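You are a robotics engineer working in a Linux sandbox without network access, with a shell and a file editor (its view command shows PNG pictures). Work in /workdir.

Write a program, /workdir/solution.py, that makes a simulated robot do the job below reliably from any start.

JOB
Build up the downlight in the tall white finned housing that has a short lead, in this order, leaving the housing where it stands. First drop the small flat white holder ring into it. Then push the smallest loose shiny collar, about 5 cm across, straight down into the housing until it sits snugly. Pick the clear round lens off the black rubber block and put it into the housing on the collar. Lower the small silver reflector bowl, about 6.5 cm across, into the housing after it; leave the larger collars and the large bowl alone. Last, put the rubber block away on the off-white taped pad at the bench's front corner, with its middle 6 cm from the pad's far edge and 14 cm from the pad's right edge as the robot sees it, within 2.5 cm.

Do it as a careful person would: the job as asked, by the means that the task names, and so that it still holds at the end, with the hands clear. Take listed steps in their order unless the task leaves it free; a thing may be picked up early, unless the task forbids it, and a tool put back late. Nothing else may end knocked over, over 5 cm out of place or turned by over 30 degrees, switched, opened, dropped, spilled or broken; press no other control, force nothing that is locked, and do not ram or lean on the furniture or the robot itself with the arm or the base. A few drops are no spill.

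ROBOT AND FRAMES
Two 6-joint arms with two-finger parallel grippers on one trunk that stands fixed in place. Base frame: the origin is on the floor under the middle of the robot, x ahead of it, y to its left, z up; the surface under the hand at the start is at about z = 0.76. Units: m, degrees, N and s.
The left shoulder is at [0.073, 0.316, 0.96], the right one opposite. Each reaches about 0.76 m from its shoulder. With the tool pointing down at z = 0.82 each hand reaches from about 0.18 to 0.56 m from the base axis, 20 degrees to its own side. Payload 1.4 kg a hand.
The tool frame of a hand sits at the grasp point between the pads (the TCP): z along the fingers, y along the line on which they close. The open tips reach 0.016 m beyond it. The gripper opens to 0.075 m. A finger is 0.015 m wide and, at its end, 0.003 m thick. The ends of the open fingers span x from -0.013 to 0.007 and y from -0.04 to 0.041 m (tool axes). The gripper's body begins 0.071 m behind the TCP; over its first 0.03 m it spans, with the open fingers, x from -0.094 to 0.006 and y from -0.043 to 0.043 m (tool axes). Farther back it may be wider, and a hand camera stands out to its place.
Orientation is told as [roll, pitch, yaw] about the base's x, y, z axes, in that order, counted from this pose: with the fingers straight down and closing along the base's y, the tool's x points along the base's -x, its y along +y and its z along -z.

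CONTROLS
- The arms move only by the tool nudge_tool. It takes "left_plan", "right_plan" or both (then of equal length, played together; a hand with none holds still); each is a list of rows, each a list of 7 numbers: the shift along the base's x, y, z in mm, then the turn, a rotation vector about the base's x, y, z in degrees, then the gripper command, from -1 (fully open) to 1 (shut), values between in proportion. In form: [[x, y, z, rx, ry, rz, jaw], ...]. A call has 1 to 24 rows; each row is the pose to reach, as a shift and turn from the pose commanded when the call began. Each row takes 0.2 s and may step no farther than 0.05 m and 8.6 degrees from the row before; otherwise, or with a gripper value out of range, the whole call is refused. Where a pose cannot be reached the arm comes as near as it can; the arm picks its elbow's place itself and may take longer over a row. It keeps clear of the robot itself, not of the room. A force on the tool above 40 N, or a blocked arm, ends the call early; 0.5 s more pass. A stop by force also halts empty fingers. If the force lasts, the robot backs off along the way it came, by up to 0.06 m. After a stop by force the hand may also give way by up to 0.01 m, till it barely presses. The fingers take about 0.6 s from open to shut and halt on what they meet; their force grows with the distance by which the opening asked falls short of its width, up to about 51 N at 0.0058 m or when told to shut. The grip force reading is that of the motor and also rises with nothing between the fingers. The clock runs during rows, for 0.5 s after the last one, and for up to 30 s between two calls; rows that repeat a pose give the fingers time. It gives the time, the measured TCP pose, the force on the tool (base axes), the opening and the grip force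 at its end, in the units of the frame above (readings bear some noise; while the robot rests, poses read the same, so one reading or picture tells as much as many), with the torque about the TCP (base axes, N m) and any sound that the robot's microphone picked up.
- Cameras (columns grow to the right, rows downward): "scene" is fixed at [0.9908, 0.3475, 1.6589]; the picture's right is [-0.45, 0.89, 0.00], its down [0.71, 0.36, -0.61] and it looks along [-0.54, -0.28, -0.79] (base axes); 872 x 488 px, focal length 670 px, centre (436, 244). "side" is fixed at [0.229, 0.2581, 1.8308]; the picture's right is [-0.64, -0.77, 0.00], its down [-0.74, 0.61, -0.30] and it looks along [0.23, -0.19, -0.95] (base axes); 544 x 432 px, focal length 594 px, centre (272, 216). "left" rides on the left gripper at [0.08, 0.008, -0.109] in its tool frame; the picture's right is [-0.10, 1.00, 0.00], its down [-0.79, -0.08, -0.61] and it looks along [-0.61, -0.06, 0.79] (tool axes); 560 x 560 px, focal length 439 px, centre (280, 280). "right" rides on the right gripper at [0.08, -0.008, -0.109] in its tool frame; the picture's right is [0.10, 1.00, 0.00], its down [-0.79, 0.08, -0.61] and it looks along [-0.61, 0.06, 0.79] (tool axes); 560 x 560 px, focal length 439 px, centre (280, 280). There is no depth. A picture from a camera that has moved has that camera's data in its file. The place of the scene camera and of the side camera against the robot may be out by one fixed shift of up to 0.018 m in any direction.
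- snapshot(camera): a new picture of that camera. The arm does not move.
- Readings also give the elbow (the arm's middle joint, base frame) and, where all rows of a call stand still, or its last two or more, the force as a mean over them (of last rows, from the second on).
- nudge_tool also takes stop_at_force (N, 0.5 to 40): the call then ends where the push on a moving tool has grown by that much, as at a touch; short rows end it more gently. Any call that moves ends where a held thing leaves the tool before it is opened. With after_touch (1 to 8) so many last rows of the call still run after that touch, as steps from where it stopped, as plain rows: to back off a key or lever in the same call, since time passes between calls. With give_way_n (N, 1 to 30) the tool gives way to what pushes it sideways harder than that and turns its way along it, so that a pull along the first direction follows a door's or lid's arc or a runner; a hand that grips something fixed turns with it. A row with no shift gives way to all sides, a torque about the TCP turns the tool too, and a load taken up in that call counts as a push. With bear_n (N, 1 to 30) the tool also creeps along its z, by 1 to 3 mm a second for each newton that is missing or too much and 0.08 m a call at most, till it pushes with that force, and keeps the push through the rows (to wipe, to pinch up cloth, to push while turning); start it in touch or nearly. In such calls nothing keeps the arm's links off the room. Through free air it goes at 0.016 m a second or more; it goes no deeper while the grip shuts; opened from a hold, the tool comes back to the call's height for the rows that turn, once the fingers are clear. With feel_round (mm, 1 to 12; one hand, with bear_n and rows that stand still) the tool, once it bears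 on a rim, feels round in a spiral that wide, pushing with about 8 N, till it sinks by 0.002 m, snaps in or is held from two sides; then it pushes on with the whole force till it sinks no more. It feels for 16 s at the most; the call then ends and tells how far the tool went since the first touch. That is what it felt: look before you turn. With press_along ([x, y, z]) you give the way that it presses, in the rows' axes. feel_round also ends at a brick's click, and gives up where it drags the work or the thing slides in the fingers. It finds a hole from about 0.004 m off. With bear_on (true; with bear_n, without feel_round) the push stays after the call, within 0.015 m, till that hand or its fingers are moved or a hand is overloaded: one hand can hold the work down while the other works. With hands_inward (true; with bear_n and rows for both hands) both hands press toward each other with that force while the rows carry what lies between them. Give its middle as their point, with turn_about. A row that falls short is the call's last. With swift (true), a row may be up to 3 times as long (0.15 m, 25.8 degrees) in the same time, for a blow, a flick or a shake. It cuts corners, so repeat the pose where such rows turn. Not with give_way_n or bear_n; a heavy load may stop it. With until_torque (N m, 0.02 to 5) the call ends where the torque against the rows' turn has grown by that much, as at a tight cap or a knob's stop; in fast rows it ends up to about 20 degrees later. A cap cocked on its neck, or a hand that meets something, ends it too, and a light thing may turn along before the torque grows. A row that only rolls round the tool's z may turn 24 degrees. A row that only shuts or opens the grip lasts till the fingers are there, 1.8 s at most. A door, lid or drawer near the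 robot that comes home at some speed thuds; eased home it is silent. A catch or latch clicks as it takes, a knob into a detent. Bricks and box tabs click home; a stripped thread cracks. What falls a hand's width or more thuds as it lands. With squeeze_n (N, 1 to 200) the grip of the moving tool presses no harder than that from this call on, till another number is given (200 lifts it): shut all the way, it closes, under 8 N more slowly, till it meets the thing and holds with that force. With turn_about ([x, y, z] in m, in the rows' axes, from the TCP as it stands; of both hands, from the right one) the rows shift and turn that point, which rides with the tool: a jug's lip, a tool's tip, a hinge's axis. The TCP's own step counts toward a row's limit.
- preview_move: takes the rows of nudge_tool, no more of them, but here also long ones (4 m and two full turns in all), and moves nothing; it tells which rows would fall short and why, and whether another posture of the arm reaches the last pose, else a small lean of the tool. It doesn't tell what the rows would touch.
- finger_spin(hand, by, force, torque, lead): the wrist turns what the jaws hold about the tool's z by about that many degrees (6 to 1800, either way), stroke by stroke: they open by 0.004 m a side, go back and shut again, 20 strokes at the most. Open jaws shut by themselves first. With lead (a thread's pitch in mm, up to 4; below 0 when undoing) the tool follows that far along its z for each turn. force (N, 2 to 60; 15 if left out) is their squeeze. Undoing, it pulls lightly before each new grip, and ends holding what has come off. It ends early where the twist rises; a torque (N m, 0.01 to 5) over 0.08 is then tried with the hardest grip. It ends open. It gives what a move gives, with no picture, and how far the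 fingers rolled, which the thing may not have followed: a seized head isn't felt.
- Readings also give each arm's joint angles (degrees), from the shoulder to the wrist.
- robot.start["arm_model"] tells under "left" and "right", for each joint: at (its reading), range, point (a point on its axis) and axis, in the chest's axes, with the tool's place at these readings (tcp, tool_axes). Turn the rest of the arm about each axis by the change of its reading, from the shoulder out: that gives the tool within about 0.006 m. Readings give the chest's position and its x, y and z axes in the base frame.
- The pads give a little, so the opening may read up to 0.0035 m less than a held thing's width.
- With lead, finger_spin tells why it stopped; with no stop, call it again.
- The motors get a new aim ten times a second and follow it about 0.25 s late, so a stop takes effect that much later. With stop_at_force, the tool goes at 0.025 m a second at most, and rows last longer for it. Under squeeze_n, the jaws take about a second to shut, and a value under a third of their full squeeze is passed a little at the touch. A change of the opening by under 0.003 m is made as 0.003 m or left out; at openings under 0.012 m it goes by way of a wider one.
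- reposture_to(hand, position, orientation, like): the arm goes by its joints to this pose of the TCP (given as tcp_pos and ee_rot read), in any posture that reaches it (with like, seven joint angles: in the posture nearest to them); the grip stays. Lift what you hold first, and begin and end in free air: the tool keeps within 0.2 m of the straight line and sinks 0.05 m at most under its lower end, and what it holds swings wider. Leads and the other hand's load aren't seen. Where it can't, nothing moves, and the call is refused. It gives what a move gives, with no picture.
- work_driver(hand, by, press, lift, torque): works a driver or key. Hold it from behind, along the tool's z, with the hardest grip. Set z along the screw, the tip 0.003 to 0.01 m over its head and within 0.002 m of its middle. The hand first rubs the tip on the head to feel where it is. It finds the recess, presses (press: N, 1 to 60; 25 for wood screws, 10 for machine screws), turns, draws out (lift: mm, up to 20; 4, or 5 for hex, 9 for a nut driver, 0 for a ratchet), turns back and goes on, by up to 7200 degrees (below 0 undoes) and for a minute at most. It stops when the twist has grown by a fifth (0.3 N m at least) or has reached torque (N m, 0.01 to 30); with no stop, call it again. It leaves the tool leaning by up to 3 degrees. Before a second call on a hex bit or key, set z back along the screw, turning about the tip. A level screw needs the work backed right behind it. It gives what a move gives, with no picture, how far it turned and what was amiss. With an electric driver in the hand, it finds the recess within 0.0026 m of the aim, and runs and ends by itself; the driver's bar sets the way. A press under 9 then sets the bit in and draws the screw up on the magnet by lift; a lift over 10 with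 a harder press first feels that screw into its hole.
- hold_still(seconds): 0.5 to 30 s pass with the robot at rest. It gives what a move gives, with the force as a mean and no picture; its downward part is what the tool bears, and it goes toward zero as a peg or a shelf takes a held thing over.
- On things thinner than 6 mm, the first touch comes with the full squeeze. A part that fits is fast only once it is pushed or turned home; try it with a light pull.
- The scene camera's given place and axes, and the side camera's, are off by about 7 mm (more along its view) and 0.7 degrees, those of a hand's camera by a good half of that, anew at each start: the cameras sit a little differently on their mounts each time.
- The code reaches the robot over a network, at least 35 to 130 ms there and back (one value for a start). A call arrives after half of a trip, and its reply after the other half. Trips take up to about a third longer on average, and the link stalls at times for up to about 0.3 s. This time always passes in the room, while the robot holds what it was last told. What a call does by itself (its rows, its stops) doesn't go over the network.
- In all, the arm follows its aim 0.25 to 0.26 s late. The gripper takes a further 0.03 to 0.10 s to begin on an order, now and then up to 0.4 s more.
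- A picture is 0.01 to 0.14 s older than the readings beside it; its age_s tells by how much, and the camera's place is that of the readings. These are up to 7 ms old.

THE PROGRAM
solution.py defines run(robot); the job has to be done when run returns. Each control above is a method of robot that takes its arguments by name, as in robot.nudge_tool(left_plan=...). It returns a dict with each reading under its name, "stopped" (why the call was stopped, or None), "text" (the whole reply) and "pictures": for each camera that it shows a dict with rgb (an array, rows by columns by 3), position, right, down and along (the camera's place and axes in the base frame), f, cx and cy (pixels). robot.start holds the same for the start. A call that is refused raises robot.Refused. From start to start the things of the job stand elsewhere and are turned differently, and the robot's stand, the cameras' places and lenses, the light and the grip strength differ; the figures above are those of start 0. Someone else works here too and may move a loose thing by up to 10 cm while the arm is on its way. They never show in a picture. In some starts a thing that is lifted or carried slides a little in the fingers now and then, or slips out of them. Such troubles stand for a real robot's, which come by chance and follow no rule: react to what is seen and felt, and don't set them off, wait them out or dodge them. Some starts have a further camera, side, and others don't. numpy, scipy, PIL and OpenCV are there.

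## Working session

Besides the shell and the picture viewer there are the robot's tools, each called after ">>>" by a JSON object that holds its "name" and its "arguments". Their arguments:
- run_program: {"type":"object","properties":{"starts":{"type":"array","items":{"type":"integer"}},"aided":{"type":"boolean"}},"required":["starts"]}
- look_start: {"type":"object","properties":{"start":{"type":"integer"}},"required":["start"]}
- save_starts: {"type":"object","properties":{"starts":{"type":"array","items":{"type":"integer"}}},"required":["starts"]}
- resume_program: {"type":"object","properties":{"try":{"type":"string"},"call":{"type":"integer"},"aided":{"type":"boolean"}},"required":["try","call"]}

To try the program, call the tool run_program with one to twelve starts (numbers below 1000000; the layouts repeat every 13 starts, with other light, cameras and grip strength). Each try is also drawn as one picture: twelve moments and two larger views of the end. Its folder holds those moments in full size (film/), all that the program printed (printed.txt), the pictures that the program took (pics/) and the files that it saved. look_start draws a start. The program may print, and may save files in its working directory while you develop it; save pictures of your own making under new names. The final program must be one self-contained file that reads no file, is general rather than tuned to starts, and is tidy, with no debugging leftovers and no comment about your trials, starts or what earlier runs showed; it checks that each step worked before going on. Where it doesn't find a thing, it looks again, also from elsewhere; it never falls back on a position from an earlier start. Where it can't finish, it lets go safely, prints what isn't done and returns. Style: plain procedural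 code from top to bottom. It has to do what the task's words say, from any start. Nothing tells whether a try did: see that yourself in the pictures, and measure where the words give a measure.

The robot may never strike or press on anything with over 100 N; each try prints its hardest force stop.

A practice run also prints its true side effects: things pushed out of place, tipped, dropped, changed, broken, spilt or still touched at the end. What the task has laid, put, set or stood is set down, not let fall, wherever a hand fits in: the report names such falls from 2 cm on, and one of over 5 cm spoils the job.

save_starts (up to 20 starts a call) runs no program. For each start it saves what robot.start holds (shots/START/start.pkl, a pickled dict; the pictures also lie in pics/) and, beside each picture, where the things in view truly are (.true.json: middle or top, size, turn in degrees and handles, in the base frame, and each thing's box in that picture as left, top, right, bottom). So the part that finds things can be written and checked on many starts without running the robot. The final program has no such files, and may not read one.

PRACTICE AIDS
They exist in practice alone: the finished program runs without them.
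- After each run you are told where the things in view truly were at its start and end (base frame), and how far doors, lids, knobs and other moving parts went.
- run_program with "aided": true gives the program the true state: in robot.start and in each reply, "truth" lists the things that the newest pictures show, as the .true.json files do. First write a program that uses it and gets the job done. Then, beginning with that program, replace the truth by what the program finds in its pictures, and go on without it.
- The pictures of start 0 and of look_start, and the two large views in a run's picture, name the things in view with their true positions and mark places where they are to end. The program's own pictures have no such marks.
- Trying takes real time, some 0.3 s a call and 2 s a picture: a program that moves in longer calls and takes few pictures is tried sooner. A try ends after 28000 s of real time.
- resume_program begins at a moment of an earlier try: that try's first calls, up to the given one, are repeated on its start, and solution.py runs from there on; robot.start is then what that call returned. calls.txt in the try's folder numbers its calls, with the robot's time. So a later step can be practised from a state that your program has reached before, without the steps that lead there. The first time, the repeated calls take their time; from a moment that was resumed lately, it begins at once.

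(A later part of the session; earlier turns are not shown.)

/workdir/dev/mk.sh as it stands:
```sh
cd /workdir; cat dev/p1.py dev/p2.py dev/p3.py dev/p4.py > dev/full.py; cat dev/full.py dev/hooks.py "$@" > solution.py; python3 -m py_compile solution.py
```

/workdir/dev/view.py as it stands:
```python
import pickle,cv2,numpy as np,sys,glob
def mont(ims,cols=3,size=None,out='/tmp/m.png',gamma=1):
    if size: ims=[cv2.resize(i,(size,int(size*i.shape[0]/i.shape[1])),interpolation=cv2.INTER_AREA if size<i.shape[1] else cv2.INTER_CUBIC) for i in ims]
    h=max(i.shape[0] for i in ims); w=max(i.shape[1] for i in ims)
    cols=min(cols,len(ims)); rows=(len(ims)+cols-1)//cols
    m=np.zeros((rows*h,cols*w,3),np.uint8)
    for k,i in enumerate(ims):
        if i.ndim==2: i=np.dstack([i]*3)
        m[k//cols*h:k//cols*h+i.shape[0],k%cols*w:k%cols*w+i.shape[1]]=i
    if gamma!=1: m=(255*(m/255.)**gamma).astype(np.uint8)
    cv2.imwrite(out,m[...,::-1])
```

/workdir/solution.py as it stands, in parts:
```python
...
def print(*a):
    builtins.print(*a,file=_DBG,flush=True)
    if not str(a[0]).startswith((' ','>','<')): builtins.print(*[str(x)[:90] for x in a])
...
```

```bash
cd /workdir; cat dev/p4.py
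```

```text
# ---------------------------------------------------------------- finding things

def fixed_views(site):
    """New pictures from the fixed cameras, shifted to agree with what the hand has measured."""
    views = {}
    for camera, shift in site["shifts"].items():
        views[camera] = as_view(site["robot"].snapshot(camera=camera)["pictures"][camera])
        views[camera]["position"] += shift
    return views


def levels(name):
    """The heights at which the top of a loose thing can be."""
    top = BENCH + THINGS[name]["height"]
    return [top + BLOCK[2], top] if name == "lens" else [top]


def sightings(view, name, low, high):
    """Places between two corners where a loose thing seems to stand, as (score, place), the best first."""
    hits = [hit for top in levels(name) for hit in search(view, name, top, low, high)]
    if name == "block":
        # Much else is as dark as the block, so its outline has to decide.
        depth, tilt = (0.016, 1.5) if "tcp" in view else (0.0, 0.01)
        fits = [measure_standing(view, name, place, 0.015, depth, tilt) for _, place in hits[:8]]
        hits = [(fit["quality"], fit["top"]) for fit in fits if fit["quality"] > 0.55]
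    return sorted(hits, key=lambda hit: -hit[0])


def survey(site, views):
    """Lists where each thing still on the bench may be, the likeliest place first, and notes the clear cases."""
    places, taken = {}, []
    for name in site["loose"]:
        hits = [hit for view in views for hit in sightings(view, name, *WORK_AREA)]
        places[name] = []
        for score, place in sorted(hits, key=lambda hit: -hit[0]):
            near = min(level_distance(place, site[side]["shoulder"]) for side in site["hands"][name]) < REACH
            if near and all(level_distance(place, other) > 0.035 for other in places[name] + taken):
                if score > 0.8 and not places[name]:
                    taken.append(place)
                    if name not in site["places"] or level_distance(place, site["places"][name]) > 0.025:
                        site["places"][name] = place
                places[name].append(place)
    return places


def confirm(arm, view, name, guess, span, level=True, enough=0.62):
    """Measures a standing thing from the hand. As it stands level, its seeming tilt tells how the hand leans."""
    found = measure_standing(view, name, guess, span, tilt=4.0 if level else 1.5)
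    correction = turn(-found["tilt"])
    found["top"] = view["tcp"] + correction @ (found["top"] - view["tcp"])
    # A larger thing of the same shape fits too, but seems to float above the bench.
    floating = min(abs(found["top"][2] - top) for top in levels(name)) / np.linalg.norm(found["top"] - view["position"])
    if found["quality"] < (0.75 if name == "block" else enough) or floating > 0.17:
        return None
    if level:
        arm["lean"] = correction @ arm["lean"]
    return found


def bench_view(arm):
    """The hand's picture without what it holds."""
    view = hand_view(arm)
    if not arm["calibrated"] and view["gap"] > 0.05 and not arm["load"]:
        arm["calibrated"] = calibrate_mount(arm, view)
        view = hand_view(arm) if arm["calibrated"] else view
    return hide(view, arm["load"]["name"], load_top(arm)) if arm["load"] else view


def locate(arm, site, name):
    """Finds a thing on the bench, moving the hand to one outlook after another till it shows. None if it doesn't."""
    for outlook in OUTLOOKS:
        if outlook:
            with suppress(arm["robot"].Refused):
                look_at(arm, arm["shoulder"] * FLAT + turn([0, 0, outlook[0] * arm["inward"]]) @ [outlook[1], 0, BENCH + 0.1])
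        views = list(fixed_views(site).values()) + ([bench_view(arm)] if outlook else [])
        for place in survey(site, views)[name][:2]:
            if level_distance(place, arm["shoulder"]) > REACH:
                continue
            with suppress(arm["robot"].Refused):
                look_at(arm, place)
            view = bench_view(arm)
            hits = sightings(view, name, np.maximum(place[:2] - 0.17, WORK_AREA[0]), place[:2] + 0.17)
            for guess, span in [(near, 0.006) for _, near in hits[:2]] + [(place, 0.035)]:
                found = confirm(arm, view, name, guess, span, level=name == "housing")
                if found:
                    site["places"][name] = found["top"]
                    return found
    return None


def register(site, housing):
    """Shifts the fixed cameras so that they see the housing where the hand has measured it."""
    for camera, view in fixed_views(site).items():
        hits = search(view, "housing", levels("housing")[0], housing[:2] - 0.11, housing[:2] + 0.11)
        if hits and level_distance(hits[0][1], housing) < 0.05:
            site["shifts"][camera] = site["shifts"][camera] + (housing - hits[0][1]) * FLAT


# ---------------------------------------------------------------- picking up and setting down

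def grip_attitude(arm, site, name, top, yaw, tilt, swings):
    """The attitude nearest to the wished one that the arm reaches and that keeps the hand off the other things."""
    depth, gap = THINGS[name]["grip"][:2]
    others = [(site["places"][other], THINGS[other]["radius"]) for other in site["loose"]
              if other != name and other in site["places"]]
    options = []
    for swing in swings:
        for change in (0, -6, 6, -12, 12, 18):
            rotation = attitude(yaw + swing, tilt + change)
            points = top - depth * UP + hand_points(gap, rotation)
            room = min([np.maximum(np.hypot(*(points - place).T[:2]) - radius, points[:, 2] - place[2] - 0.008).min()
                        for place, radius in others] + [1.0])
            options.append((abs(swing) / 30 + abs(change) / 4 + max(0, 0.012 - room) * 800, rotation))
    for _, rotation in sorted(options, key=lambda option: option[0]):
        if inverse(arm, top + 0.036 * UP, rotation)[1] and inverse(arm, top - depth * UP, rotation)[1]:
            return rotation
    raise RuntimeError(f"the {name} is out of reach")


def holds(arm, name):
    return abs(reading(arm, "finger_gap") - THINGS[name]["grip"][3]) < 0.0027


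def load_top(arm):
    tip, rotation = tip_pose(arm)
    return tip + rotation @ arm["load"]["offset"]


def see_load(arm, view, enough=0.4):
    """Measures how the held thing sits in the fingers: its top and its axis, both in the hand's frame."""
    load, (tip, rotation) = arm["load"], tip_pose(arm)
    if not holds(arm, load["name"]):
        raise RuntimeError(f"the {load['name']} is no longer in the fingers")
    found = measure_held(view, load["name"], load_top(arm), rotation @ load["axis"], enough)
    if found["quality"] < 0.3:
        raise RuntimeError(f"the {load['name']} sits badly in the fingers")
    if load["name"] == "ring":
        # Taken off the bench, it sits at the very ends of the fingers. If it seems higher, it is farther along the sight.
        sight = found["top"] - view["position"]
        found["top"] = found["top"] + sight * min(0.0, tip[2] + 0.004 - found["top"][2]) / sight[2]
    load.update(offset=rotation.T @ (found["top"] - tip), axis=rotation.T @ turn(found["tilt"]) @ UP)


def take(arm, site, name, found, tilt):
    """Picks a thing up, looking at it anew at each stage of the way down, and checks that it came along."""
    depth, entry, grip, held = THINGS[name]["grip"]
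    top, yaw, swings = found["top"], bearing(arm, found["top"]), (0, 20, -20, 40, -40, 65, -65, 90, -90)
    tilt = max(tilt, least_tilt(arm, top))
    if name == "block" or name == "lens" and top[2] > BENCH + BLOCK[2] / 2 + 0.003:
        if name == "lens":
            found = measure_standing(hide(bench_view(arm), "lens", top), "block", top - 0.003 * UP, 0.016, 0.004, 1.0)
        yaw, swings = yaw + (found["yaw"] - yaw + 90) % 180 - 90, (0, 12, -12)
    rotation = grip_attitude(arm, site, name, top, yaw, tilt, swings)
    ahead, wedge = THINGS[name].get("ahead", 0.0) * np.cross(rotation[:, 1], UP), rotation @ attitude(0, -UPRIGHT) @ UP
    set_gap(arm, max(entry, 0.052))
    travel(arm, top + 0.036 * UP, rotation)
    for height, allowed in ((0.011, 0.025), (-depth, 0.012)):
        found = confirm(arm, bench_view(arm), name, top, 0.025)
        if not found or level_distance(found["top"], top) > allowed or not arm["calibrated"]:
            raise RuntimeError(f"the {name} is not to be seen under the hand")
        top = found["top"]
        if entry < 0.052 and height > 0:
            set_gap(arm, entry)
        tip = top + ahead + height * wedge / wedge[2]
        move(arm, tip, rotation)
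        settle(arm, tip, 0.002, tries=3)
    set_gap(arm, grip, squeeze_n=THINGS[name]["squeeze"])
    for _ in range(3):
        # The reflector is held from inside. The fingers taper, so their opening tells if they are deep enough to hold it firmly.
        shallow = reading(arm, "finger_gap") - held
        if name == "reflector" and 0.0015 < abs(shallow) < 0.007:
            tip = tip * FLAT + (tip_pose(arm)[0][2] - shallow) * UP
            set_gap(arm, entry)
            trim(arm, tip - tip_pose(arm)[0])
            set_gap(arm, grip)
    if not holds(arm, name):
        set_gap(arm, entry)
        raise RuntimeError(f"the fingers missed the {name}")
    tip, facing = tip_pose(arm)
    arm["load"] = dict(name=name, offset=facing.T @ (top - tip), axis=facing.T @ UP, origin=top, rotation=facing, tilt=tilt)
    move(arm, tip + 0.02 * UP, rotation)
    see_load(arm, hand_view(arm), enough=1.0)


def release(arm, gap):
    """Lets the load go. Fingers that jam against a wall close again and, if they still hold it, open a little higher."""
    held = reading(arm, "finger_gap")
    for _ in range(4):
        set_gap(arm, gap)
        if reading(arm, "finger_gap") < min(gap - 0.0008, held + 0.006):
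            set_gap(arm, held - 0.004)
        if abs(reading(arm, "finger_gap") - held) > 0.002:
            arm["load"] = None
            return
        trim(arm, 0.003 * UP)
    raise RuntimeError(f"the fingers would not let go of the {arm['load']['name']}")


def set_down(arm, top, rotation):
    load = arm["load"]
    travel(arm, top + 0.04 * UP - rotation @ load["offset"], rotation)
    see_load(arm, hand_view(arm))
    tip = top - rotation @ load["offset"]
    move(arm, tip + 0.015 * UP, rotation)
    settle(arm, tip + 0.015 * UP, 0.002, tries=2)
    touch_down(arm, tip[2] - 0.03)
    release(arm, THINGS[load["name"]]["grip"][1])
    rise(arm)


def let_go(arm):
    """Frees the hand after a mishap: what it still holds goes back to where it was taken from."""
    load = arm["load"]
    for _ in range(8):
        # Fingers that have lost their load take a while to shut.
        gap = reading(arm, "finger_gap")
        arm["reply"] = arm["robot"].hold_still(seconds=1.0)
        if abs(reading(arm, "finger_gap") - gap) < 0.0006:
            break
    try:
        if load and abs(reading(arm, "finger_gap") - THINGS[load["name"]]["grip"][2]) > 0.0015:
            tip = load["origin"] - load["rotation"] @ load["offset"]
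            if level_distance(tip, tip_pose(arm)[0]) > 0.012 or tip_pose(arm)[0][2] > tip[2] + 0.05:
                travel(arm, tip + 0.04 * UP, load["rotation"])
            touch_down(arm, tip[2] + 0.002)
            release(arm, THINGS[load["name"]]["grip"][1])
    except (RuntimeError, arm["robot"].Refused) as trouble:
        print("while setting it back:", trouble)
    arm["load"] = None
    for _ in range(3):
        with suppress(RuntimeError, arm["robot"].Refused):
            rise(arm)
            set_gap(arm, FULL_GAP)
            return


# ---------------------------------------------------------------- the housing

def depth_that_fits(gap, rotation, aside, room):
    """How far under the rim the fingertips can go, aside of its middle, while the widening fingers keep some room."""
    points = hand_points(gap, rotation) + aside * FLAT
    radii = np.hypot(*points.T[:2])
    return points[(radii > MOUTH - room) & (radii < THINGS["housing"]["radius"] + 0.008), 2].min()


def waist(arm):
    """Where the held part is widest: the middle of its lowest circle."""
    load = arm["load"]
    return load_top(arm) + min(height for _, height, _ in THINGS[load["name"]]["circles"]) * tip_pose(arm)[1] @ load["axis"]


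def see_rim(arm, site, view, span):
    """Measures the housing's rim anew. Returns whether it showed."""
    found = confirm(arm, view, "housing", site["places"]["housing"], span, enough=0.5)
    if found:
        site["places"]["housing"] = found["top"]
    return bool(found)


def line_up(arm, site, aside, within, dip=0):
    """Brings the held part just over the housing's mouth: centred but for aside, and level but for a dip away from aside."""
    load, rotation = arm["load"], None
    height, dipped = THINGS[load["name"]]["height"], turn(dip * np.cross(aside, UP) / (np.linalg.norm(aside) + 1e-9))
    hover = height + THINGS[load["name"]]["radius"] * np.radians(dip) + 0.006
    for _ in range(12):
        if rotation is None:
            rim = site["places"]["housing"]
            rotation = usual = dipped @ attitude(bearing(arm, rim), least_tilt(arm, rim, load["tilt"] + dip) - dip)
            travel(arm, rim + (hover + 0.01) * UP - rotation @ load["offset"], rotation)
        view = hand_view(arm)
        see_load(arm, view)
        if not see_rim(arm, site, hide(view, load["name"], load_top(arm)), 0.02):
            if not locate(arm, site, "housing"):
                raise RuntimeError("the housing is not to be seen")
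            rotation = None
            continue
        (tip, facing), rim = tip_pose(arm), site["places"]["housing"]
        righting = turn_onto(facing @ load["axis"], dipped @ UP)
        miss = (rim + aside - waist(arm)) * FLAT + (rim[2] + hover - load_top(arm)[2]) * UP
        righted, askew = turn(righting) @ facing, np.linalg.norm(righting) / (2 if height < 0.01 else 1)
        if askew > 4 and np.linalg.norm(turn_between(usual, righted)) < 25 and inverse(arm, tip + 0.01 * UP, righted)[1]:
            rotation = righted
            move(arm, rim + (hover + 0.004) * UP - rotation @ load["offset"], rotation)
        elif askew > 8:
            raise RuntimeError(f"the {load['name']} hangs askew")
        elif np.linalg.norm(miss) > 0.012:
            move(arm, tip + miss, rotation)
        elif not -0.005 < miss[2] < 0.003:
            trim(arm, miss)
        elif np.hypot(*miss[:2]) > within:
            trim(arm, miss * FLAT)
        else:
            return
    raise RuntimeError(f"the {load['name']} would not line up with the housing")


def sink_loose(arm, site, aside):
    """Takes a part with play down to its seat, or as far as the fingers fit, and centres it there by the camera."""
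    load, (tip, rotation) = arm["load"], tip_pose(arm)
    thing, offset = THINGS[load["name"]], rotation @ load["offset"]
    depth = min(thing["seat"] + offset[2], depth_that_fits(thing["loosen"], rotation, aside - offset, 0.002))
    move(arm, tip * FLAT + (site["places"]["housing"][2] - depth + 0.003) * UP, rotation)
    for attempt in range(9):
        if not see_rim(arm, site, hand_view(arm), 0.008):
            return False
        rim = site["places"]["housing"]
        miss, above = (rim + aside - waist(arm)) * FLAT, tip_pose(arm)[0][2] - rim[2] + depth
        if abs(above - 0.001) > 0.003 + 0.0005 * attempt:
            trim(arm, miss - above * UP)
        elif np.linalg.norm(miss) > 0.001 + 0.0002 * attempt:
            trim(arm, miss)
        else:
            return True
    return False


def sink_close(arm, site, aside):
    """Takes a part that barely fits down to its seat. Returns whether it got there.

    Its low edge dips into the mouth and is drawn back against the wall, which centres it. Then it is levelled.
    """
    load, rim = arm["load"], site["places"]["housing"]
    for _ in range(3):
        if waist(arm)[2] > rim[2] + 0.0075:
            trim(arm, rim + 0.0065 * UP + aside - waist(arm))
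    trim(arm, (rim - 0.004 * aside / np.linalg.norm(aside) - waist(arm)) * FLAT)
    for _ in range(2):
        if waist(arm)[2] > rim[2] - 0.007:
            trim(arm, (rim[2] - 0.011 - waist(arm)[2]) * UP)
    if waist(arm)[2] > rim[2] - 0.007:
        return False
    facing = tip_pose(arm)[1]
    level = turn(turn_onto(facing @ load["axis"], UP)) @ facing
    seat = rim - THINGS[load["name"]]["seat"] * UP - level @ load["offset"]
    move(arm, seat + 0.014 * UP, level)
    trim(arm, seat + 0.002 * UP - tip_pose(arm)[0])
    touch_down(arm, seat[2] - 0.006)
    return tip_pose(arm)[0][2] < seat[2] + 0.006


def put_in(arm, site, name):
    """Takes the held part down into the housing, lets it go there and draws the fingers out."""
    for swerve in SWERVES:
        if name == "reflector":
            aside = 0.0025 * turn([0, 0, bearing(arm, site["places"]["housing"]) + swerve])[:, 0]
            line_up(arm, site, aside, 0.0015, DIP)
            sunk = sink_close(arm, site, aside)
        else:
            line_up(arm, site, np.zeros(3), 0.0025)
            sunk = sink_loose(arm, site, clipped(site["aside"], 0.006 if name == "collar" else 0.002))
        if not holds(arm, name):
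            raise RuntimeError(f"the {name} is no longer in the fingers")
        if sunk:
            if name == "lens":
                # It has to land softly to stay on the collar's narrow top.
                (tip, rotation), rim = tip_pose(arm), site["places"]["housing"]
                touch_down(arm, rim[2] + 0.002 - depth_that_fits(THINGS[name]["loosen"], rotation, tip - rim, 0.0))
            release(arm, THINGS[name]["loosen"])
            if name in ("ring", "collar"):
                set_gap(arm, 0.0)
                if reading(arm, "finger_gap") > 0.01:
                    set_gap(arm, THINGS[name]["loosen"])
            rise(arm, site["places"]["housing"][2] + 0.015)
            return
    raise RuntimeError(f"the {name} would not go into the housing")


def reach_in(arm, site, aside, depth):
    """Brings the shut fingertips just over a place in the housing, and returns that place."""
    rim = site["places"]["housing"]
    rotation = attitude(bearing(arm, rim), least_tilt(arm, rim))
    set_gap(arm, 0.0)
    travel(arm, rim + 0.012 * UP, rotation)
    for height, span in ((0.008, 0.02), (0.003, 0.008)):
        if not see_rim(arm, site, hand_view(arm), span):
            raise RuntimeError("the housing is not to be seen")
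        place = site["places"]["housing"] + aside - depth * UP
        if height > 0.005:
            move(arm, place + height * UP, rotation)
        settle(arm, place + height * UP, 0.0015, tries=3)
    return place


def press_collar(arm, site, aside):
    """Pushes the collar straight down with the shut fingertips, as long as they stay on its top."""
    top = reach_in(arm, site, aside, THINGS["collar"]["seat"])
    for force in PUSHES:
        push_down(arm, force)
        if level_distance(tip_pose(arm)[0], top) > 0.009:
            break
    relax(arm)
    rise(arm, site["places"]["housing"][2] + 0.015)


def centre_ring(arm, site, aside):
    """Draws the ring to the middle by its hole. This deep, the fingers nearly fill the mouth and can't go far aside."""
    rim, depth = site["places"]["housing"], THINGS["ring"]["seat"]
    middle = turn([0, 0, bearing(arm, rim)])[:, 0] * depth * np.radians(least_tilt(arm, rim) - UPRIGHT)
    start = middle + clipped(aside - middle, 0.007)
    touch_down(arm, reach_in(arm, site, start, depth)[2] - 0.008)
    tip, rotation = tip_pose(arm)
    end = middle - clipped(0.3 * aside + middle, 0.007)
    move(arm, tip + end - start + 0.0005 * UP, rotation)
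    rise(arm, site["places"]["housing"][2] + 0.015)


def centre_collar(arm, site, aside):
    """Drags the collar to the middle, with the shut fingertips resting on its top."""
    reach_in(arm, site, aside, THINGS["collar"]["seat"])
    push_down(arm, PUSHES[0])
    goal = tip_pose(arm)[0] - 0.8 * aside
    for _ in range(5):
        miss = (goal - tip_pose(arm)[0]) * FLAT
        if -miss @ aside < 0.001 * np.linalg.norm(aside):
            break
        trim(arm, clipped(miss, 0.005))
    relax(arm)
    rise(arm, site["places"]["housing"][2] + 0.015)


def look_inside(arm, site, name):
    """Looks down into the housing. Returns how far off the middle the part lies there, or None if it doesn't."""
    for _ in range(2):
        look_at(arm, site["places"]["housing"], into=True)
        view = hand_view(arm)
        housing = measure_standing(view, "housing", site["places"]["housing"], 0.035)
        if housing["quality"] > 0.5:
            return measure_inside(view, housing, name)
        if not locate(arm, site, "housing"):
            break
    raise RuntimeError("the housing is not to be seen")


def build_in(arm, site, name):
    """Gets one part onto its seat, looking into the housing after each step for what is still to do."""
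    pressed, drags = False, 0
    for attempt in range(TRIES):
        try:
            aside = look_inside(arm, site, name) if attempt else None
            if aside is None:
                found = locate(arm, site, name)
                if not found:
                    return False
                tilt = max(least_tilt(arm, site["places"]["housing"]), least_tilt(arm, found["top"]))
                take(arm, site, name, found, tilt)
                site["places"].pop(name)
                put_in(arm, site, name)
            elif not pressed and drags < 2 and np.linalg.norm(aside) > THINGS[name].get("astray", np.inf):
                drags += 1
                (centre_ring if name == "ring" else centre_collar)(arm, site, aside)
            elif name == "collar" and not pressed:
                press_collar(arm, site, aside)
                pressed = True
            else:
                site["aside"] = aside
                site["loose"].remove(name)
                return True
        except (RuntimeError, arm["robot"].Refused) as trouble:
            print(f"{name}: {trouble}")
            let_go(arm)
    return False


# ---------------------------------------------------------------- the block

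def block_and_goal(views):
    """The block's place and its goal on the pad, as the mean over the pictures that show both. None for what doesn't show."""
    goals, pairs = [], []
    for view in views:
        goal = pad_goal(view)
        if goal is None:
            continue
        goals.append(goal)
        # Nothing else on the pad is dark, so less of the block has to show there.
        hits = [place for score, place in sightings(view, "block", *WORK_AREA)
                if score > 0.75 or level_distance(place, goal) < 0.04]
        if hits:
            pairs.append((hits[0], goal))
    if pairs:
        return np.mean(pairs, 0)
    return None, np.mean(goals, 0) if goals else None


def look_at_pad(site):
    """Looks with the fixed cameras. If the pad doesn't show, the right arm makes way and the left hand looks too."""
    left, right = site["left"], site["right"]
    block, goal = block_and_goal(fixed_views(site).values())
    if goal is not None:
        return block, goal
    rest(right, joint_angles(right)[0])
    travel(left, left["shoulder"] * FLAT + turn([0, 0, -55]) @ [0.38, 0, BENCH + 0.25], attitude(-55, 20))
    view = bench_view(left)
    rest(left, -30)
    return block_and_goal([view, *fixed_views(site).values()])


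def put_block_away(site):
    """Carries the block to the pad, measures where it has come to lie and moves it again till that is right."""
    left, right = site["left"], site["right"]
    site["loose"].append("block")
    rest(left, -30)
    for _ in range(TRIES):
        block, goal = look_at_pad(site)
        if goal is None:
            return False
        if block is not None and level_distance(block, goal) < 0.015:
            return True
        arm, shoulder = (left, -30) if least_tilt(left, goal) < 42 else (right, 40)
        try:
            if arm is right and joint_angles(arm)[0] < 20:
                rest(arm, joint_angles(arm)[0])
                rest(arm, shoulder)
            found = locate(arm, site, "block")
            if not found or block is None and level_distance(found["top"], goal) < 0.015:
                rest(arm, shoulder)
                return bool(found)
            tilt = max(least_tilt(arm, goal), least_tilt(arm, found["top"]))
            take(arm, site, "block", found, tilt)
            origin = arm["load"]["origin"]
            if block is None or level_distance(origin, block) > 0.03:
                block = origin * FLAT + levels("block")[0] * UP
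            set_down(arm, goal + origin - block + BLOCK[2] * UP, attitude(bearing(arm, goal), tilt))
        except (RuntimeError, arm["robot"].Refused) as trouble:
            print(f"block: {trouble}")
            let_go(arm)
        rest(arm, shoulder)
    return False


# ---------------------------------------------------------------- the job

def run(robot):
    left, right = new_arm(robot, "left"), new_arm(robot, "right")
    left["inward"], right["inward"] = -1, 1
    site = dict(robot=robot, left=left, right=right, places={}, aside=np.zeros(3),
                loose=["housing", "ring", "reflector", "lens", "collar"],
                hands={name: ["left", "right"] if name == "block" else ["left"] for name in THINGS},
                shifts={camera: np.zeros(3) for camera in ("scene", "side") if camera in robot.start["pictures"]})
    to_do = PARTS + ["block"]
    try:
        if tip_pose(right)[0][1] > -0.25:
            rest(right, joint_angles(right)[0])
        housing = locate(left, site, "housing")
        if housing:
            register(site, housing["top"])
            while to_do and (put_block_away(site) if to_do[0] == "block" else build_in(left, site, to_do[0])):
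                to_do.pop(0)
    except (RuntimeError, ValueError, robot.Refused) as trouble:
        print("stopped:", trouble)
    if to_do:
        for arm in (left, right):
            if arm["load"] or arm is left:
                let_go(arm)
        print("not done:", ", ".join(to_do))
    else:
        print("done")
```

```bash
cd /workdir; cat runs/068_start136/printed.txt | tail -5; grep -n "block" runs/068_start136/dbg.txt | cut -c1-220 | tail -40
```

```text
block: the block is not to be seen under the hand
done
calls 248 pics 78 real 337 s cpu 23
316:   [117] sightings block [ 578.4 -291.6  784. ] d [ 7.9  9.9 -0. ] tilt [0. 0.] yaw 53 q 0.36 err [ 171.4 -393.6   -0. ]
317:   [118] sightings block [ 529.5 -252.2  784. ] d [-3.5  5.8 -0. ] tilt [0. 0.] yaw 45 q 0.28 err [ 122.5 -354.2   -0. ]
318:   [119] sightings block [571.  459.4 784. ] d [-4.  15.4  0. ] tilt [0. 0.] yaw -25 q 0.30 err [164.  357.4   0. ]
319:   [120] sightings block [404.2 102.4 784. ] d [1.7 1.9 0. ] tilt [-0.  0.] yaw 3 q 0.84 err [-2.8  0.4  0. ]
320:   [121] sightings block [627.2  16.5 784. ] d [10.2 -9.   0. ] tilt [ 0. -0.] yaw -70 q 0.33 err [220.2 -85.5   0. ]
321:   [122] sightings block [ 540.2 -265.2  784. ] d [-3.3 15.3 -0. ] tilt [-0.  0.] yaw 81 q 0.38 err [ 133.2 -367.2   -0. ]
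322:   [123] sightings block [226.4  87.8 784. ] d [-9.6 12.8 -0. ] tilt [ 0. -0.] yaw -44 q 0.37 err [-180.6  -14.2   -0. ]
323:   [124] sightings block [230.4 -74.8 784. ] d [  1.9 -16.3  -0. ] tilt [0. 0.] yaw 89 q 0.31 err [-176.6 -176.8   -0. ]
324:   [125] sightings block [ 542.  -225.6  784. ] d [ 9.  -3.6 -0. ] tilt [-0.  0.] yaw -2 q 0.40 err [ 135.  -327.6   -0. ]
325:   [126] sightings block [ 707.4 -371.   784. ] d [-2.6 -8.   0. ] tilt [-0.  0.] yaw 48 q 0.33 err [ 300.4 -473.     0. ]
326:   [127] sightings block [ 698.9 -362.8  784. ] d [ 8.4 16.7  0. ] tilt [-0.  0.] yaw 57 q 0.29 err [ 291.9 -464.8    0. ]
330:   [128] sightings block [410.2  98.6 782.3] d [ 5.4  4.5 -1.7] tilt [ 0.4 -0.2] yaw 3 q 1.00 err [ 3.2 -3.4 -1.7]
331:   [129] sightings block [600.1  22.1 770.4] d [ 37.8   3.  -13.6] tilt [-0.1 -0.4] yaw 18 q 0.58 err [193.1 -79.9 -13.6]
332:   [130] sightings block [373.8 230.3 794. ] d [  7.9 -30.4  10. ] tilt [-0. -0.] yaw 71 q 0.15 err [-33.2 128.3  10. ]
333:   [131] confirm block [410.2  98.6 782.3] d [ 0.  0. -0.] tilt [ 0.4 -0.2] yaw 3 q 1.00 err [ 3.2 -3.4 -1.7]
334:> take ['block', 23] t=180.4 call=208
338:   [132] confirm block [409.5  96.4 789.3] d [-0.1 -1.3  7.6] tilt [-0.1  2.9] yaw 3 q 0.97 err [ 2.5 -5.6  5.3]
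340:   [133] confirm block [410.9  97.1 788.9] d [-1.1  0.6 -0.4] tilt [ 0.3 -0.3] yaw 3 q 0.97 err [ 3.9 -4.9  4.9]
344:   [134] see_load block [406.6  95.  799.1] d [-1.5  1.  -2. ] tilt [-0.7 -1.9] yaw 3 q 0.96 err [ 2.6 -2.   4.1]
353:   [135] see_load block [ 458.3 -304.8  829.7] d [0. 0. 0.] tilt [-0.1 -2.6] yaw -0 q 0.76 err [ 0.3  2.2 -3.3]
372:  release block top [ 463.6 -305.7  782.4] off [-0.5  1.3 15.4]
373:  TRUE [('block', [0.463, -0.307, 0.774], 1, [0.762, 0.787]), ('housing', [0.592, 0.011, 0.794], 0, [0.76, 0.828])]
375:  TRUE [('block', [0.463, -0.308, 0.774], 0, [0.762, 0.786]), ('housing', [0.592, 0.011, 0.794], 0, [0.76, 0.828])]
378:      . 246 put_block_away<g tip [ 190.3 -191.9 1072.6] F [ 0.9 -1.1  0.6] gap 59.8/0  H [592  11 794] t0 blo-H [-129 -319] bot 762 t0
379:   [136] sightings block [ 467.5 -311.7  784. ] d [ 2.   4.8 -0. ] tilt [ 0. -0.] yaw -0 q 0.98 err [ 4.5 -3.7 -2. ]
380:   [137] sightings block [ 181.3 -349.8  784. ] d [-18.7  10.2   0. ] tilt [ 0. -0.] yaw -28 q 0.33 err [-281.7  -41.8   -2. ]
381:   [138] sightings block [ 237.4 -210.4  784. ] d [-12.1   5.6   0. ] tilt [ 0. -0.] yaw -27 q 0.42 err [-225.6   97.6   -2. ]
382:   [139] sightings block [583.7  52.9 784. ] d [ 16.2 -16.1  -0. ] tilt [-0.  0.] yaw 48 q 0.40 err [120.7 360.9  -2. ]
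383:   [140] sightings block [ 721.9 -241.8  784. ] d [ 8.9 -3.3 -0. ] tilt [-0.  0.] yaw -9 q 0.26 err [258.9  66.2  -2. ]
384:   [141] sightings block [ 574.  -297.2  784. ] d [-2.5 -1.7 -0. ] tilt [0. 0.] yaw 51 q 0.39 err [111.   10.8  -2. ]
385:   [142] sightings block [566.2 465.4 784. ] d [-10.3  19.9   0. ] tilt [0. 0.] yaw -13 q 0.36 err [103.2 773.4  -2. ]
386:   [143] sightings block [224.  248.9 784. ] d [-16.5  -7.6   0. ] tilt [-0. -0.] yaw 0 q 0.43 err [-239.   556.9   -2. ]
387:   [144] sightings block [ 461.4 -312.4  784. ] d [13.9 -0.4  0. ] tilt [0. 0.] yaw -1 q 0.94 err [-1.6 -4.4 -2. ]
388:   [145] sightings block [603.7  23.2 784. ] d [-13.3  -2.3  -0. ] tilt [-0.  0.] yaw -49 q 0.30 err [140.7 331.2  -2. ]
389:   [146] sightings block [236.2  78.1 784. ] d [ 1.7  3.1 -0. ] tilt [ 0. -0.] yaw -44 q 0.36 err [-226.8  386.1   -2. ]
390:   [147] sightings block [232.1 -56.8 784. ] d [3.6 1.7 0. ] tilt [ 0. -0.] yaw 80 q 0.34 err [-230.9  251.2   -2. ]
391:   [148] sightings block [ 542.9 -263.8  784. ] d [-5.1 15.2 -0. ] tilt [-0.  0.] yaw 69 q 0.40 err [79.9 44.2 -2. ]
392:   [149] sightings block [ 542.  -225.7  784. ] d [ 9.  -5.2 -0. ] tilt [-0. -0.] yaw -2 q 0.39 err [79.  82.3 -2. ]
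393:   [150] sightings block [ 701.  -368.3  784. ] d [10.5 11.2 -0. ] tilt [-0.  0.] yaw 36 q 0.28 err [238.  -60.3  -2. ]
394:  block/goal [array([ 464.4, -312.1,  784. ]), array([ 455.3, -301.2,  762. ])]
```

```bash
cd /workdir; cat dev/hooks.py | head -120; cat dev/cs.sh; cat dev/lg.py | head -60
```

```text
# ======== development hooks
import pickle, time as _time, traceback
np.set_printoptions(precision=1,suppress=True,linewidth=200)
LOG=[]; _R={}
import builtins
_DBG=open('dbg.txt','w')
def print(*a):
    builtins.print(*a,file=_DBG,flush=True)
    if not str(a[0]).startswith((' ','>','<')): builtins.print(*[str(x)[:90] for x in a])
NM=dict(housing='downlight housing',ring='holder ring',collar='reflector collar',lens='lens',reflector='reflector',block='rubber block')
_as_view=as_view
def as_view(picture):
    v=_as_view(picture); v['jpg']=cv2.imencode('.png',np.asarray(picture['rgb'],'u1'))[1]; v['id']=_R['n']=_R.get('n',0)+1; return v
def _logged(fn):
    f0=globals()[fn]
    def g(view,name,guess,*a,**k):
        f=f0(view,name,guess,*a,**k)
        import sys; who=sys._getframe(1).f_code.co_name.replace('measure_inside','look_inside')
        t=_R.get('T',{}).get(NM[name]); e=''
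        if t and t.get('foot_top_z'): e=(f['top']-np.r_[t['centre'][:2],t['foot_top_z'][0]+THINGS[name]['height']])*1e3
        print(f'   [{len(LOG)}] {who} {name}',f['top']*1e3,'d',(f['top']-guess)*1e3,'tilt',f['tilt'][:2],'yaw %.0f'%f['yaw'] if name=='block' else '','q %.2f'%f['quality'],'err',e)
        LOG.append(dict(tag=who+' '+name,name=name,fn=fn,found=dict(f),args=(guess,*a),kw=k,truth=_R.get('T'),call=_R['calls'],view={k:(np.packbits(v) if k=='free' else v) for k,v in view.items() if k not in('grey','slopes')}))
        return f
    globals()[fn]=g
_logged('measure_standing'); _logged('measure_held')
_drive=drive
def _state(arm,tag):
    T=_R.get('T',{}); h=T.get(NM['housing']); n=_R.get('part'); t=T.get(NM.get(n)); s=''
    if h: s+=' H %s t%s'%(np.array(h['centre'])*1e3,h.get('tilt'))
    if h and t: s+=' %s-H %s bot %.0f t%s'%(n[:3],(np.array(t['centre'])-h['centre'])[:2]*1e3,t['foot_top_z'][0]*1e3,t.get('tilt'))
    print('      .',_R['calls'],tag,'tip',tip_pose(arm)[0]*1e3,'F',reading(arm,'wrist_force'),'gap %.1f/%.0f'%(reading(arm,'finger_gap')*1e3,reading(arm,'gripper_force')),s.replace('. ',' ').replace('.]',']'))
def drive(arm,aim):
    import sys; who=sys._getframe(2).f_code.co_name+'<'+sys._getframe(3).f_code.co_name
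    if arm['load']: _R['part']=arm['load']['name']
    try: _drive(arm,aim)
    finally: _state(arm,who)
_set_gap=set_gap
def set_gap(arm,gap,**k):
    _set_gap(arm,gap,**k); _state(arm,'gap>%.1f'%(gap*1e3))
def _wrap(fn,after=None):
    f=globals()[fn]
    def g(*a,**k):
        arm=a[0] if 'side' in a[0] else a[0]['left']
        print(f"> {fn} {[x for x in a[1:] if isinstance(x,(str,int,float))]} t={arm['reply']['time']} call={_R['calls']}")
        try: r=f(*a,**k)
        except Exception as e:
            print('< raised',fn,repr(e)); raise
        if after: after(arm,a,r)
        return r
    globals()[fn]=g
def _tip(arm,a,r): print('<  tip',tip_pose(arm)[0]*1e3,'gap',reading(arm,'finger_gap')*1e3,'F',reading(arm,'wrist_force'),r if r is None or isinstance(r,(bool,np.bool_)) else (r['off']*1e3,r['tilt']) if isinstance(r,dict) else r*1e3)
for _f in ('locate','take','put_in','let_go','set_down','build_in','put_block_away','line_up','sink_loose','sink_close','centre_ring','centre_collar'): _wrap(_f)
for _f in ('press_collar','look_inside','touch_down','calibrate_mount'): _wrap(_f,_tip)
_release=release
def release(arm,gap):
    load=arm['load']; print('  release',load['name'],'top',load_top(arm)*1e3,'off',tip_pose(arm)[1]@load['offset']*1e3); _truth(arm,load['name']); _release(arm,gap); _truth(arm,load['name'])
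def _truth(arm,n):
    if 'truth' in arm['reply']:
        T={x['name']:x for x in arm['reply']['truth']}
        print('  TRUE',[(k,t['centre'],t.get('tilt'),t.get('foot_top_z')) for k in (n,'housing') for t in [T.get(NM[k])] if t])
_bg=block_and_goal
def block_and_goal(views):
    r=_bg(views); print('  block/goal',[None if x is None else x*1e3 for x in r]); return r
class _Count:
    def __init__(s,r): s.r=r
    def __getattr__(s,k):
        a=getattr(s.r,k)
        if k in ('start','Refused'): return a
        def g(**kw):
            _R['calls']+=1; _R['pics']+=k=='snapshot'; o=a(**kw)
            if 'truth' in o: _R['T']={x['name']:x for x in o['truth']}
            if o['stopped']: print('  STOPPED',k,o['stopped'],o['text'][-200:].replace('\n',' | ') if 0 else '')
            for l in o['text'].split('\n'):
                if 'sound' in l.lower() or 'click' in l or 'thud' in l: print('  SOUND',l[:150])
            if kw.get('bear_n'): print('  bear',o['left_tcp_pos'],o['left_wrist_force'],o['stopped'],[l for l in o['text'].split('\n') if not l.startswith(('left','right','chest','time','truth'))])
            return o
        return g
_run=run
def run(robot):
    _R.update(calls=0,pics=0); t=_time.time()
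    try: _run(_Count(robot))
    finally:
        pickle.dump(LOG,open('log.pkl','wb'))
        print('calls',_R['calls'],'pics',_R['pics'],'real %.0f s'%(_time.time()-t),'cpu %.0f'%_time.process_time())
# compact trace: cs.sh run start from to
awk -v p="$3" -v q="$4" 'index($0,p){c=1} c&&q!=""&&index($0,q){exit} c{print}' /workdir/runs/$(printf %03d $1)_start$2/dbg.txt | grep -v "<travel\|<rise\|rise<\|^> line_up\|TRUE" | sed 's/^ *//; s/  */ /g; s/\[ /[/g; s/ H \[[0-9 -]*\] t0//; s/ err .*//; s/ gap \([0-9.]*\/\)/ \1/; s/ F \[[^]]*\]//; s/confirm housing/rim/' | cut -c1-${W:-130}
import sys; sys.path.insert(0,'/workdir/dev')
from view import *
import full
from full import *
np.set_printoptions(precision=2,suppress=True,linewidth=200)
_C={}
def logs(run):
    if run not in _C: _C[run]=pickle.load(open(glob.glob('/workdir/runs/%03d_start%s'%(int(str(run).split('.')[0]),(str(run)+'.*').split('.')[1]))[0]+'/log.pkl','rb'))
    return _C[run]
def unpack(l):
    v=dict(l['view']); rgb=cv2.imdecode(v['jpg'],1); v['rgb']=rgb
    v['grey']=cv2.GaussianBlur(rgb.astype('f4').mean(2),(0,0),.8)
    v['slopes']=np.gradient(v['grey'])[::-1]
    v['free']=np.unpackbits(v['free'])[:rgb.shape[0]*rgb.shape[1]].reshape(rgb.shape[:2])
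    return v
def draw(l,half=110,K=1.8,found=None,dots=True,gamma=.8,mask=False,v=None):
    v=v or unpack(l); f=found or l['found']; name=l['name']
    im=(255*(v['rgb']/255.)**gamma).astype('u1')
    if mask: im[v['free']==0,2]=160
    c=project(v,f['top']); 
    if half is None: c=np.array(im.shape[1::-1])/2; half=max(im.shape)/2
    M=np.array([[K,0,K*(half-c[0])],[0,K,K*(half-c[1])]]); n=int(2*half*K)
    im=cv2.warpAffine(im,M,(n,n),flags=cv2.INTER_CUBIC)
    if dots:
        o=outlines_of(v,name)[0](np.r_[f['top'],f['tilt'][:2],f['yaw']])
        for u in project(v,o[0][o[4]][::2])@M[:,:2].T+M[:,2]: cv2.circle(im,(int(round(u[0])),int(round(u[1]))),1,(255,0,0),-1)
    cv2.putText(im,'%s q%.2f'%(l.get('lab',l['tag']),f['quality']),(4,14),0,.45,(255,255,0),1)
    return im
if __name__=='__main__':
    kw=eval(sys.argv[2]) if len(sys.argv)>2 else {}
    cols=kw.pop('cols',3); ims=[]
    for part in sys.argv[1].split():
        r,idx=part.split(':'); L=logs(r)
        for i in eval('['+idx+']'):
            L[i]['lab']=f"{r}:{i} "+L[i]['tag'][-22:]; ims.append(draw(L[i],**kw))
    mont(ims,cols=cols)
```

```bash
cd /workdir; for s in 136 140; do echo == $s; grep -n -B14 -A6 "not to be seen under" runs/068_start$s/dbg.txt | grep -v "sightings" | cut -c1-200 | head -30; done
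```

```text
== 136
272-      . 187 move<travel tip [353.   -3.8 926. ] F [-5.6 -6.6 -2.9] gap 74.9/0  H [592  11 794] t0 ref-H [0 0] bot 795 t1
273-> calibrate_mount [] t=160.4 call=188
274-<  tip [353.   -3.8 926. ] gap 74.89999999999999 F [-5.6 -6.6 -2.9] True
278-   [93] confirm block [387.2  32.1 782.6] d [-0. -0.  0.] tilt [-0.3  0.8] yaw 0 q 0.99 err [-2.8 -7.9 -1.4]
279-> take ['block', 23] t=160.4 call=189
280-      . 190 gap>60.0 tip [352.7  -2.9 926.2] F [-1.8 -1.5 -1. ] gap 60.0/0  H [592  11 794] t0 ref-H [0 0] bot 795 t1
281-      . 191 move<travel tip [389.1  33.  874.6] F [-3.2 -5.8  0.3] gap 60.0/0  H [592  11 794] t0 ref-H [0 0] bot 795 t1
282-      . 192 move<travel tip [388.1  33.7 818.2] F [-0.2  0.4  1.5] gap 60.0/0  H [592  11 794] t0 ref-H [0 0] bot 795 t1
283-   [94] confirm block [392.1  40.2 783.7] d [2.7 7.3 0.5] tilt [-1.1  1.4] yaw -0 q 0.81 err [ -0.9 -11.8  -0.3]
284-      . 194 move<take tip [392.   41.  795.4] F [-5.2 -6.5  0.2] gap 60.0/0  H [592  11 794] t0 ref-H [0 0] bot 795 t1
285-   [95] confirm block [415.8  64.6 765.9] d [ 22.4  23.4 -18. ] tilt [0.1 0.3] yaw -87 q 0.19 err [  8.8 -37.4 -18.1]
286:< raised take RuntimeError('the block is not to be seen under the hand')
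287:block: the block is not to be seen under the hand
288-> let_go [] t=166.3 call=195
289-      . 197 move<rise tip [395.   40.6 877.4] F [-1.8 -3.1 -1.8] gap 60.0/0  H [592  11 794] t0 ref-H [0 0] bot 795 t1
290-      . 198 gap>75.0 tip [395.2  39.8 877.5] F [-0.7  0.4 -0.1] gap 74.9/0  H [592  11 794] t0 ref-H [0 0] bot 795 t1
291-      . 199 move<rise tip [395.1  39.6 903.6] F [-1.1 -0.5 -4.6] gap 74.9/0  H [592  11 794] t0 ref-H [0 0] bot 795 t1
292-      . 200 put_block_away<g tip [ 189.9 -191.8 1072.4] F [1.5 0.3 2.2] gap 74.9/0  H [592  11 794] t0 ref-H [0 0] bot 795 t1
== 140
295-      . 204 move<travel tip [347.1  40.  924.2] F [-6.1 -9.3 -2.9] gap 74.9/0  H [516  50 794] t0 ref-H [0 0] bot 796 t0
296-> calibrate_mount [] t=178.1 call=205
297-<  tip [347.1  40.  924.2] gap 74.89999999999999 F [-6.1 -9.3 -2.9] True
301-   [102] confirm block [380.3  91.8 781.3] d [ 0.  0. -0.] tilt [0.7 0.9] yaw 2 q 0.98 err [-9.7  1.8 -2.7]
302-> take ['block', 23] t=178.1 call=206
303-      . 207 gap>60.0 tip [347.8  41.3 925.3] F [-3.5 -5.  -1.7] gap 60.1/0  H [516  50 794] t0 ref-H [0 0] bot 796 t0
304-      . 208 move<travel tip [382.3  90.5 874.2] F [-4.8 -8.6 -1. ] gap 60.1/0  H [516  50 794] t0 ref-H [0 0] bot 796 t0
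305-      . 209 move<travel tip [382.1  90.4 816.1] F [1.7 2.8 1.4] gap 60.1/0  H [516  50 794] t0 ref-H [0 0] bot 796 t0
306-   [103] confirm block [384.6  87.1 786.2] d [ 1.8 -2.9  4.9] tilt [0.5 5.2] yaw 2 q 0.98 err [-4.4 -1.9  2.2]
307-      . 211 move<take tip [388.   85.7 797.2] F [-0.8  0.2  0.2] gap 60.1/0  H [516  50 794] t0 ref-H [0 0] bot 796 t0
308-   [104] confirm block [336.2  54.1 809.1] d [-52.6 -32.5  22.3] tilt [ 0.4 -0.6] yaw 5 q 0.12 err [14.2  6.1 25.1]
309:< raised take RuntimeError('the block is not to be seen under the hand')
310:block: the block is not to be seen under the hand
311-> let_go [] t=184.1 call=212
312-      . 214 move<rise tip [388.5  86.1 876.2] F [7.  9.  1.8] gap 60.1/0  H [516  50 794] t0 ref-H [0 0] bot 796 t0
313-      . 215 gap>75.0 tip [388.7  86.  876.5] F [ 2.4  4.6 -0.4] gap 74.9/0  H [516  50 794] t0 ref-H [0 0] bot 796 t0
314-      . 216 move<rise tip [389.   86.5 905.8] F [ -9.1 -12.   -3.4] gap 74.9/0  H [516  50 794] t0 ref-H [0 0] bot 796 t0
315-      . 217 put_block_away<g tip [ 190.1 -192.5 1072.5] F [-0.1  2.4  3.2] gap 74.9/0  H [516  50 794] t0 ref-H [0 0] bot 796 t0
```

```bash
cd /workdir; sh dev/mk.sh; cp dev/full.py solution.py; awk 'length>126{print FILENAME":"FNR": "length}' solution.py; python3 - <<'E'
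import ast,re
src=open('/workdir/solution.py').read(); t=ast.parse(src)
names=[n.name for n in t.body if isinstance(n,ast.FunctionDef)]
for n in t.body:
    if isinstance(n,ast.Assign):
        for x in ast.walk(n.targets[0]):
            if isinstance(x,ast.Name): names.append(x.id)
for n in names:
    if len(re.findall(r'\b'+n+r'\b',src))<2: print('unused',n)
for f in ast.walk(t):
    if isinstance(f,ast.FunctionDef):
        st={x.id for x in ast.walk(f) if isinstance(x,ast.Name) and isinstance(x.ctx,ast.Store)}|{a.arg for a in f.args.args}
        ld={x.id for x in ast.walk(f) if isinstance(x,ast.Name) and isinstance(x.ctx,ast.Load)}
        u=st-ld-{'_'}
        if u: print(f.name,u)
E
grep -n "truth\|open(\|pickle" solution.py
```

```text
solution.py:34: 128
solution.py:47: 129
solution.py:843: 129
unused run
```

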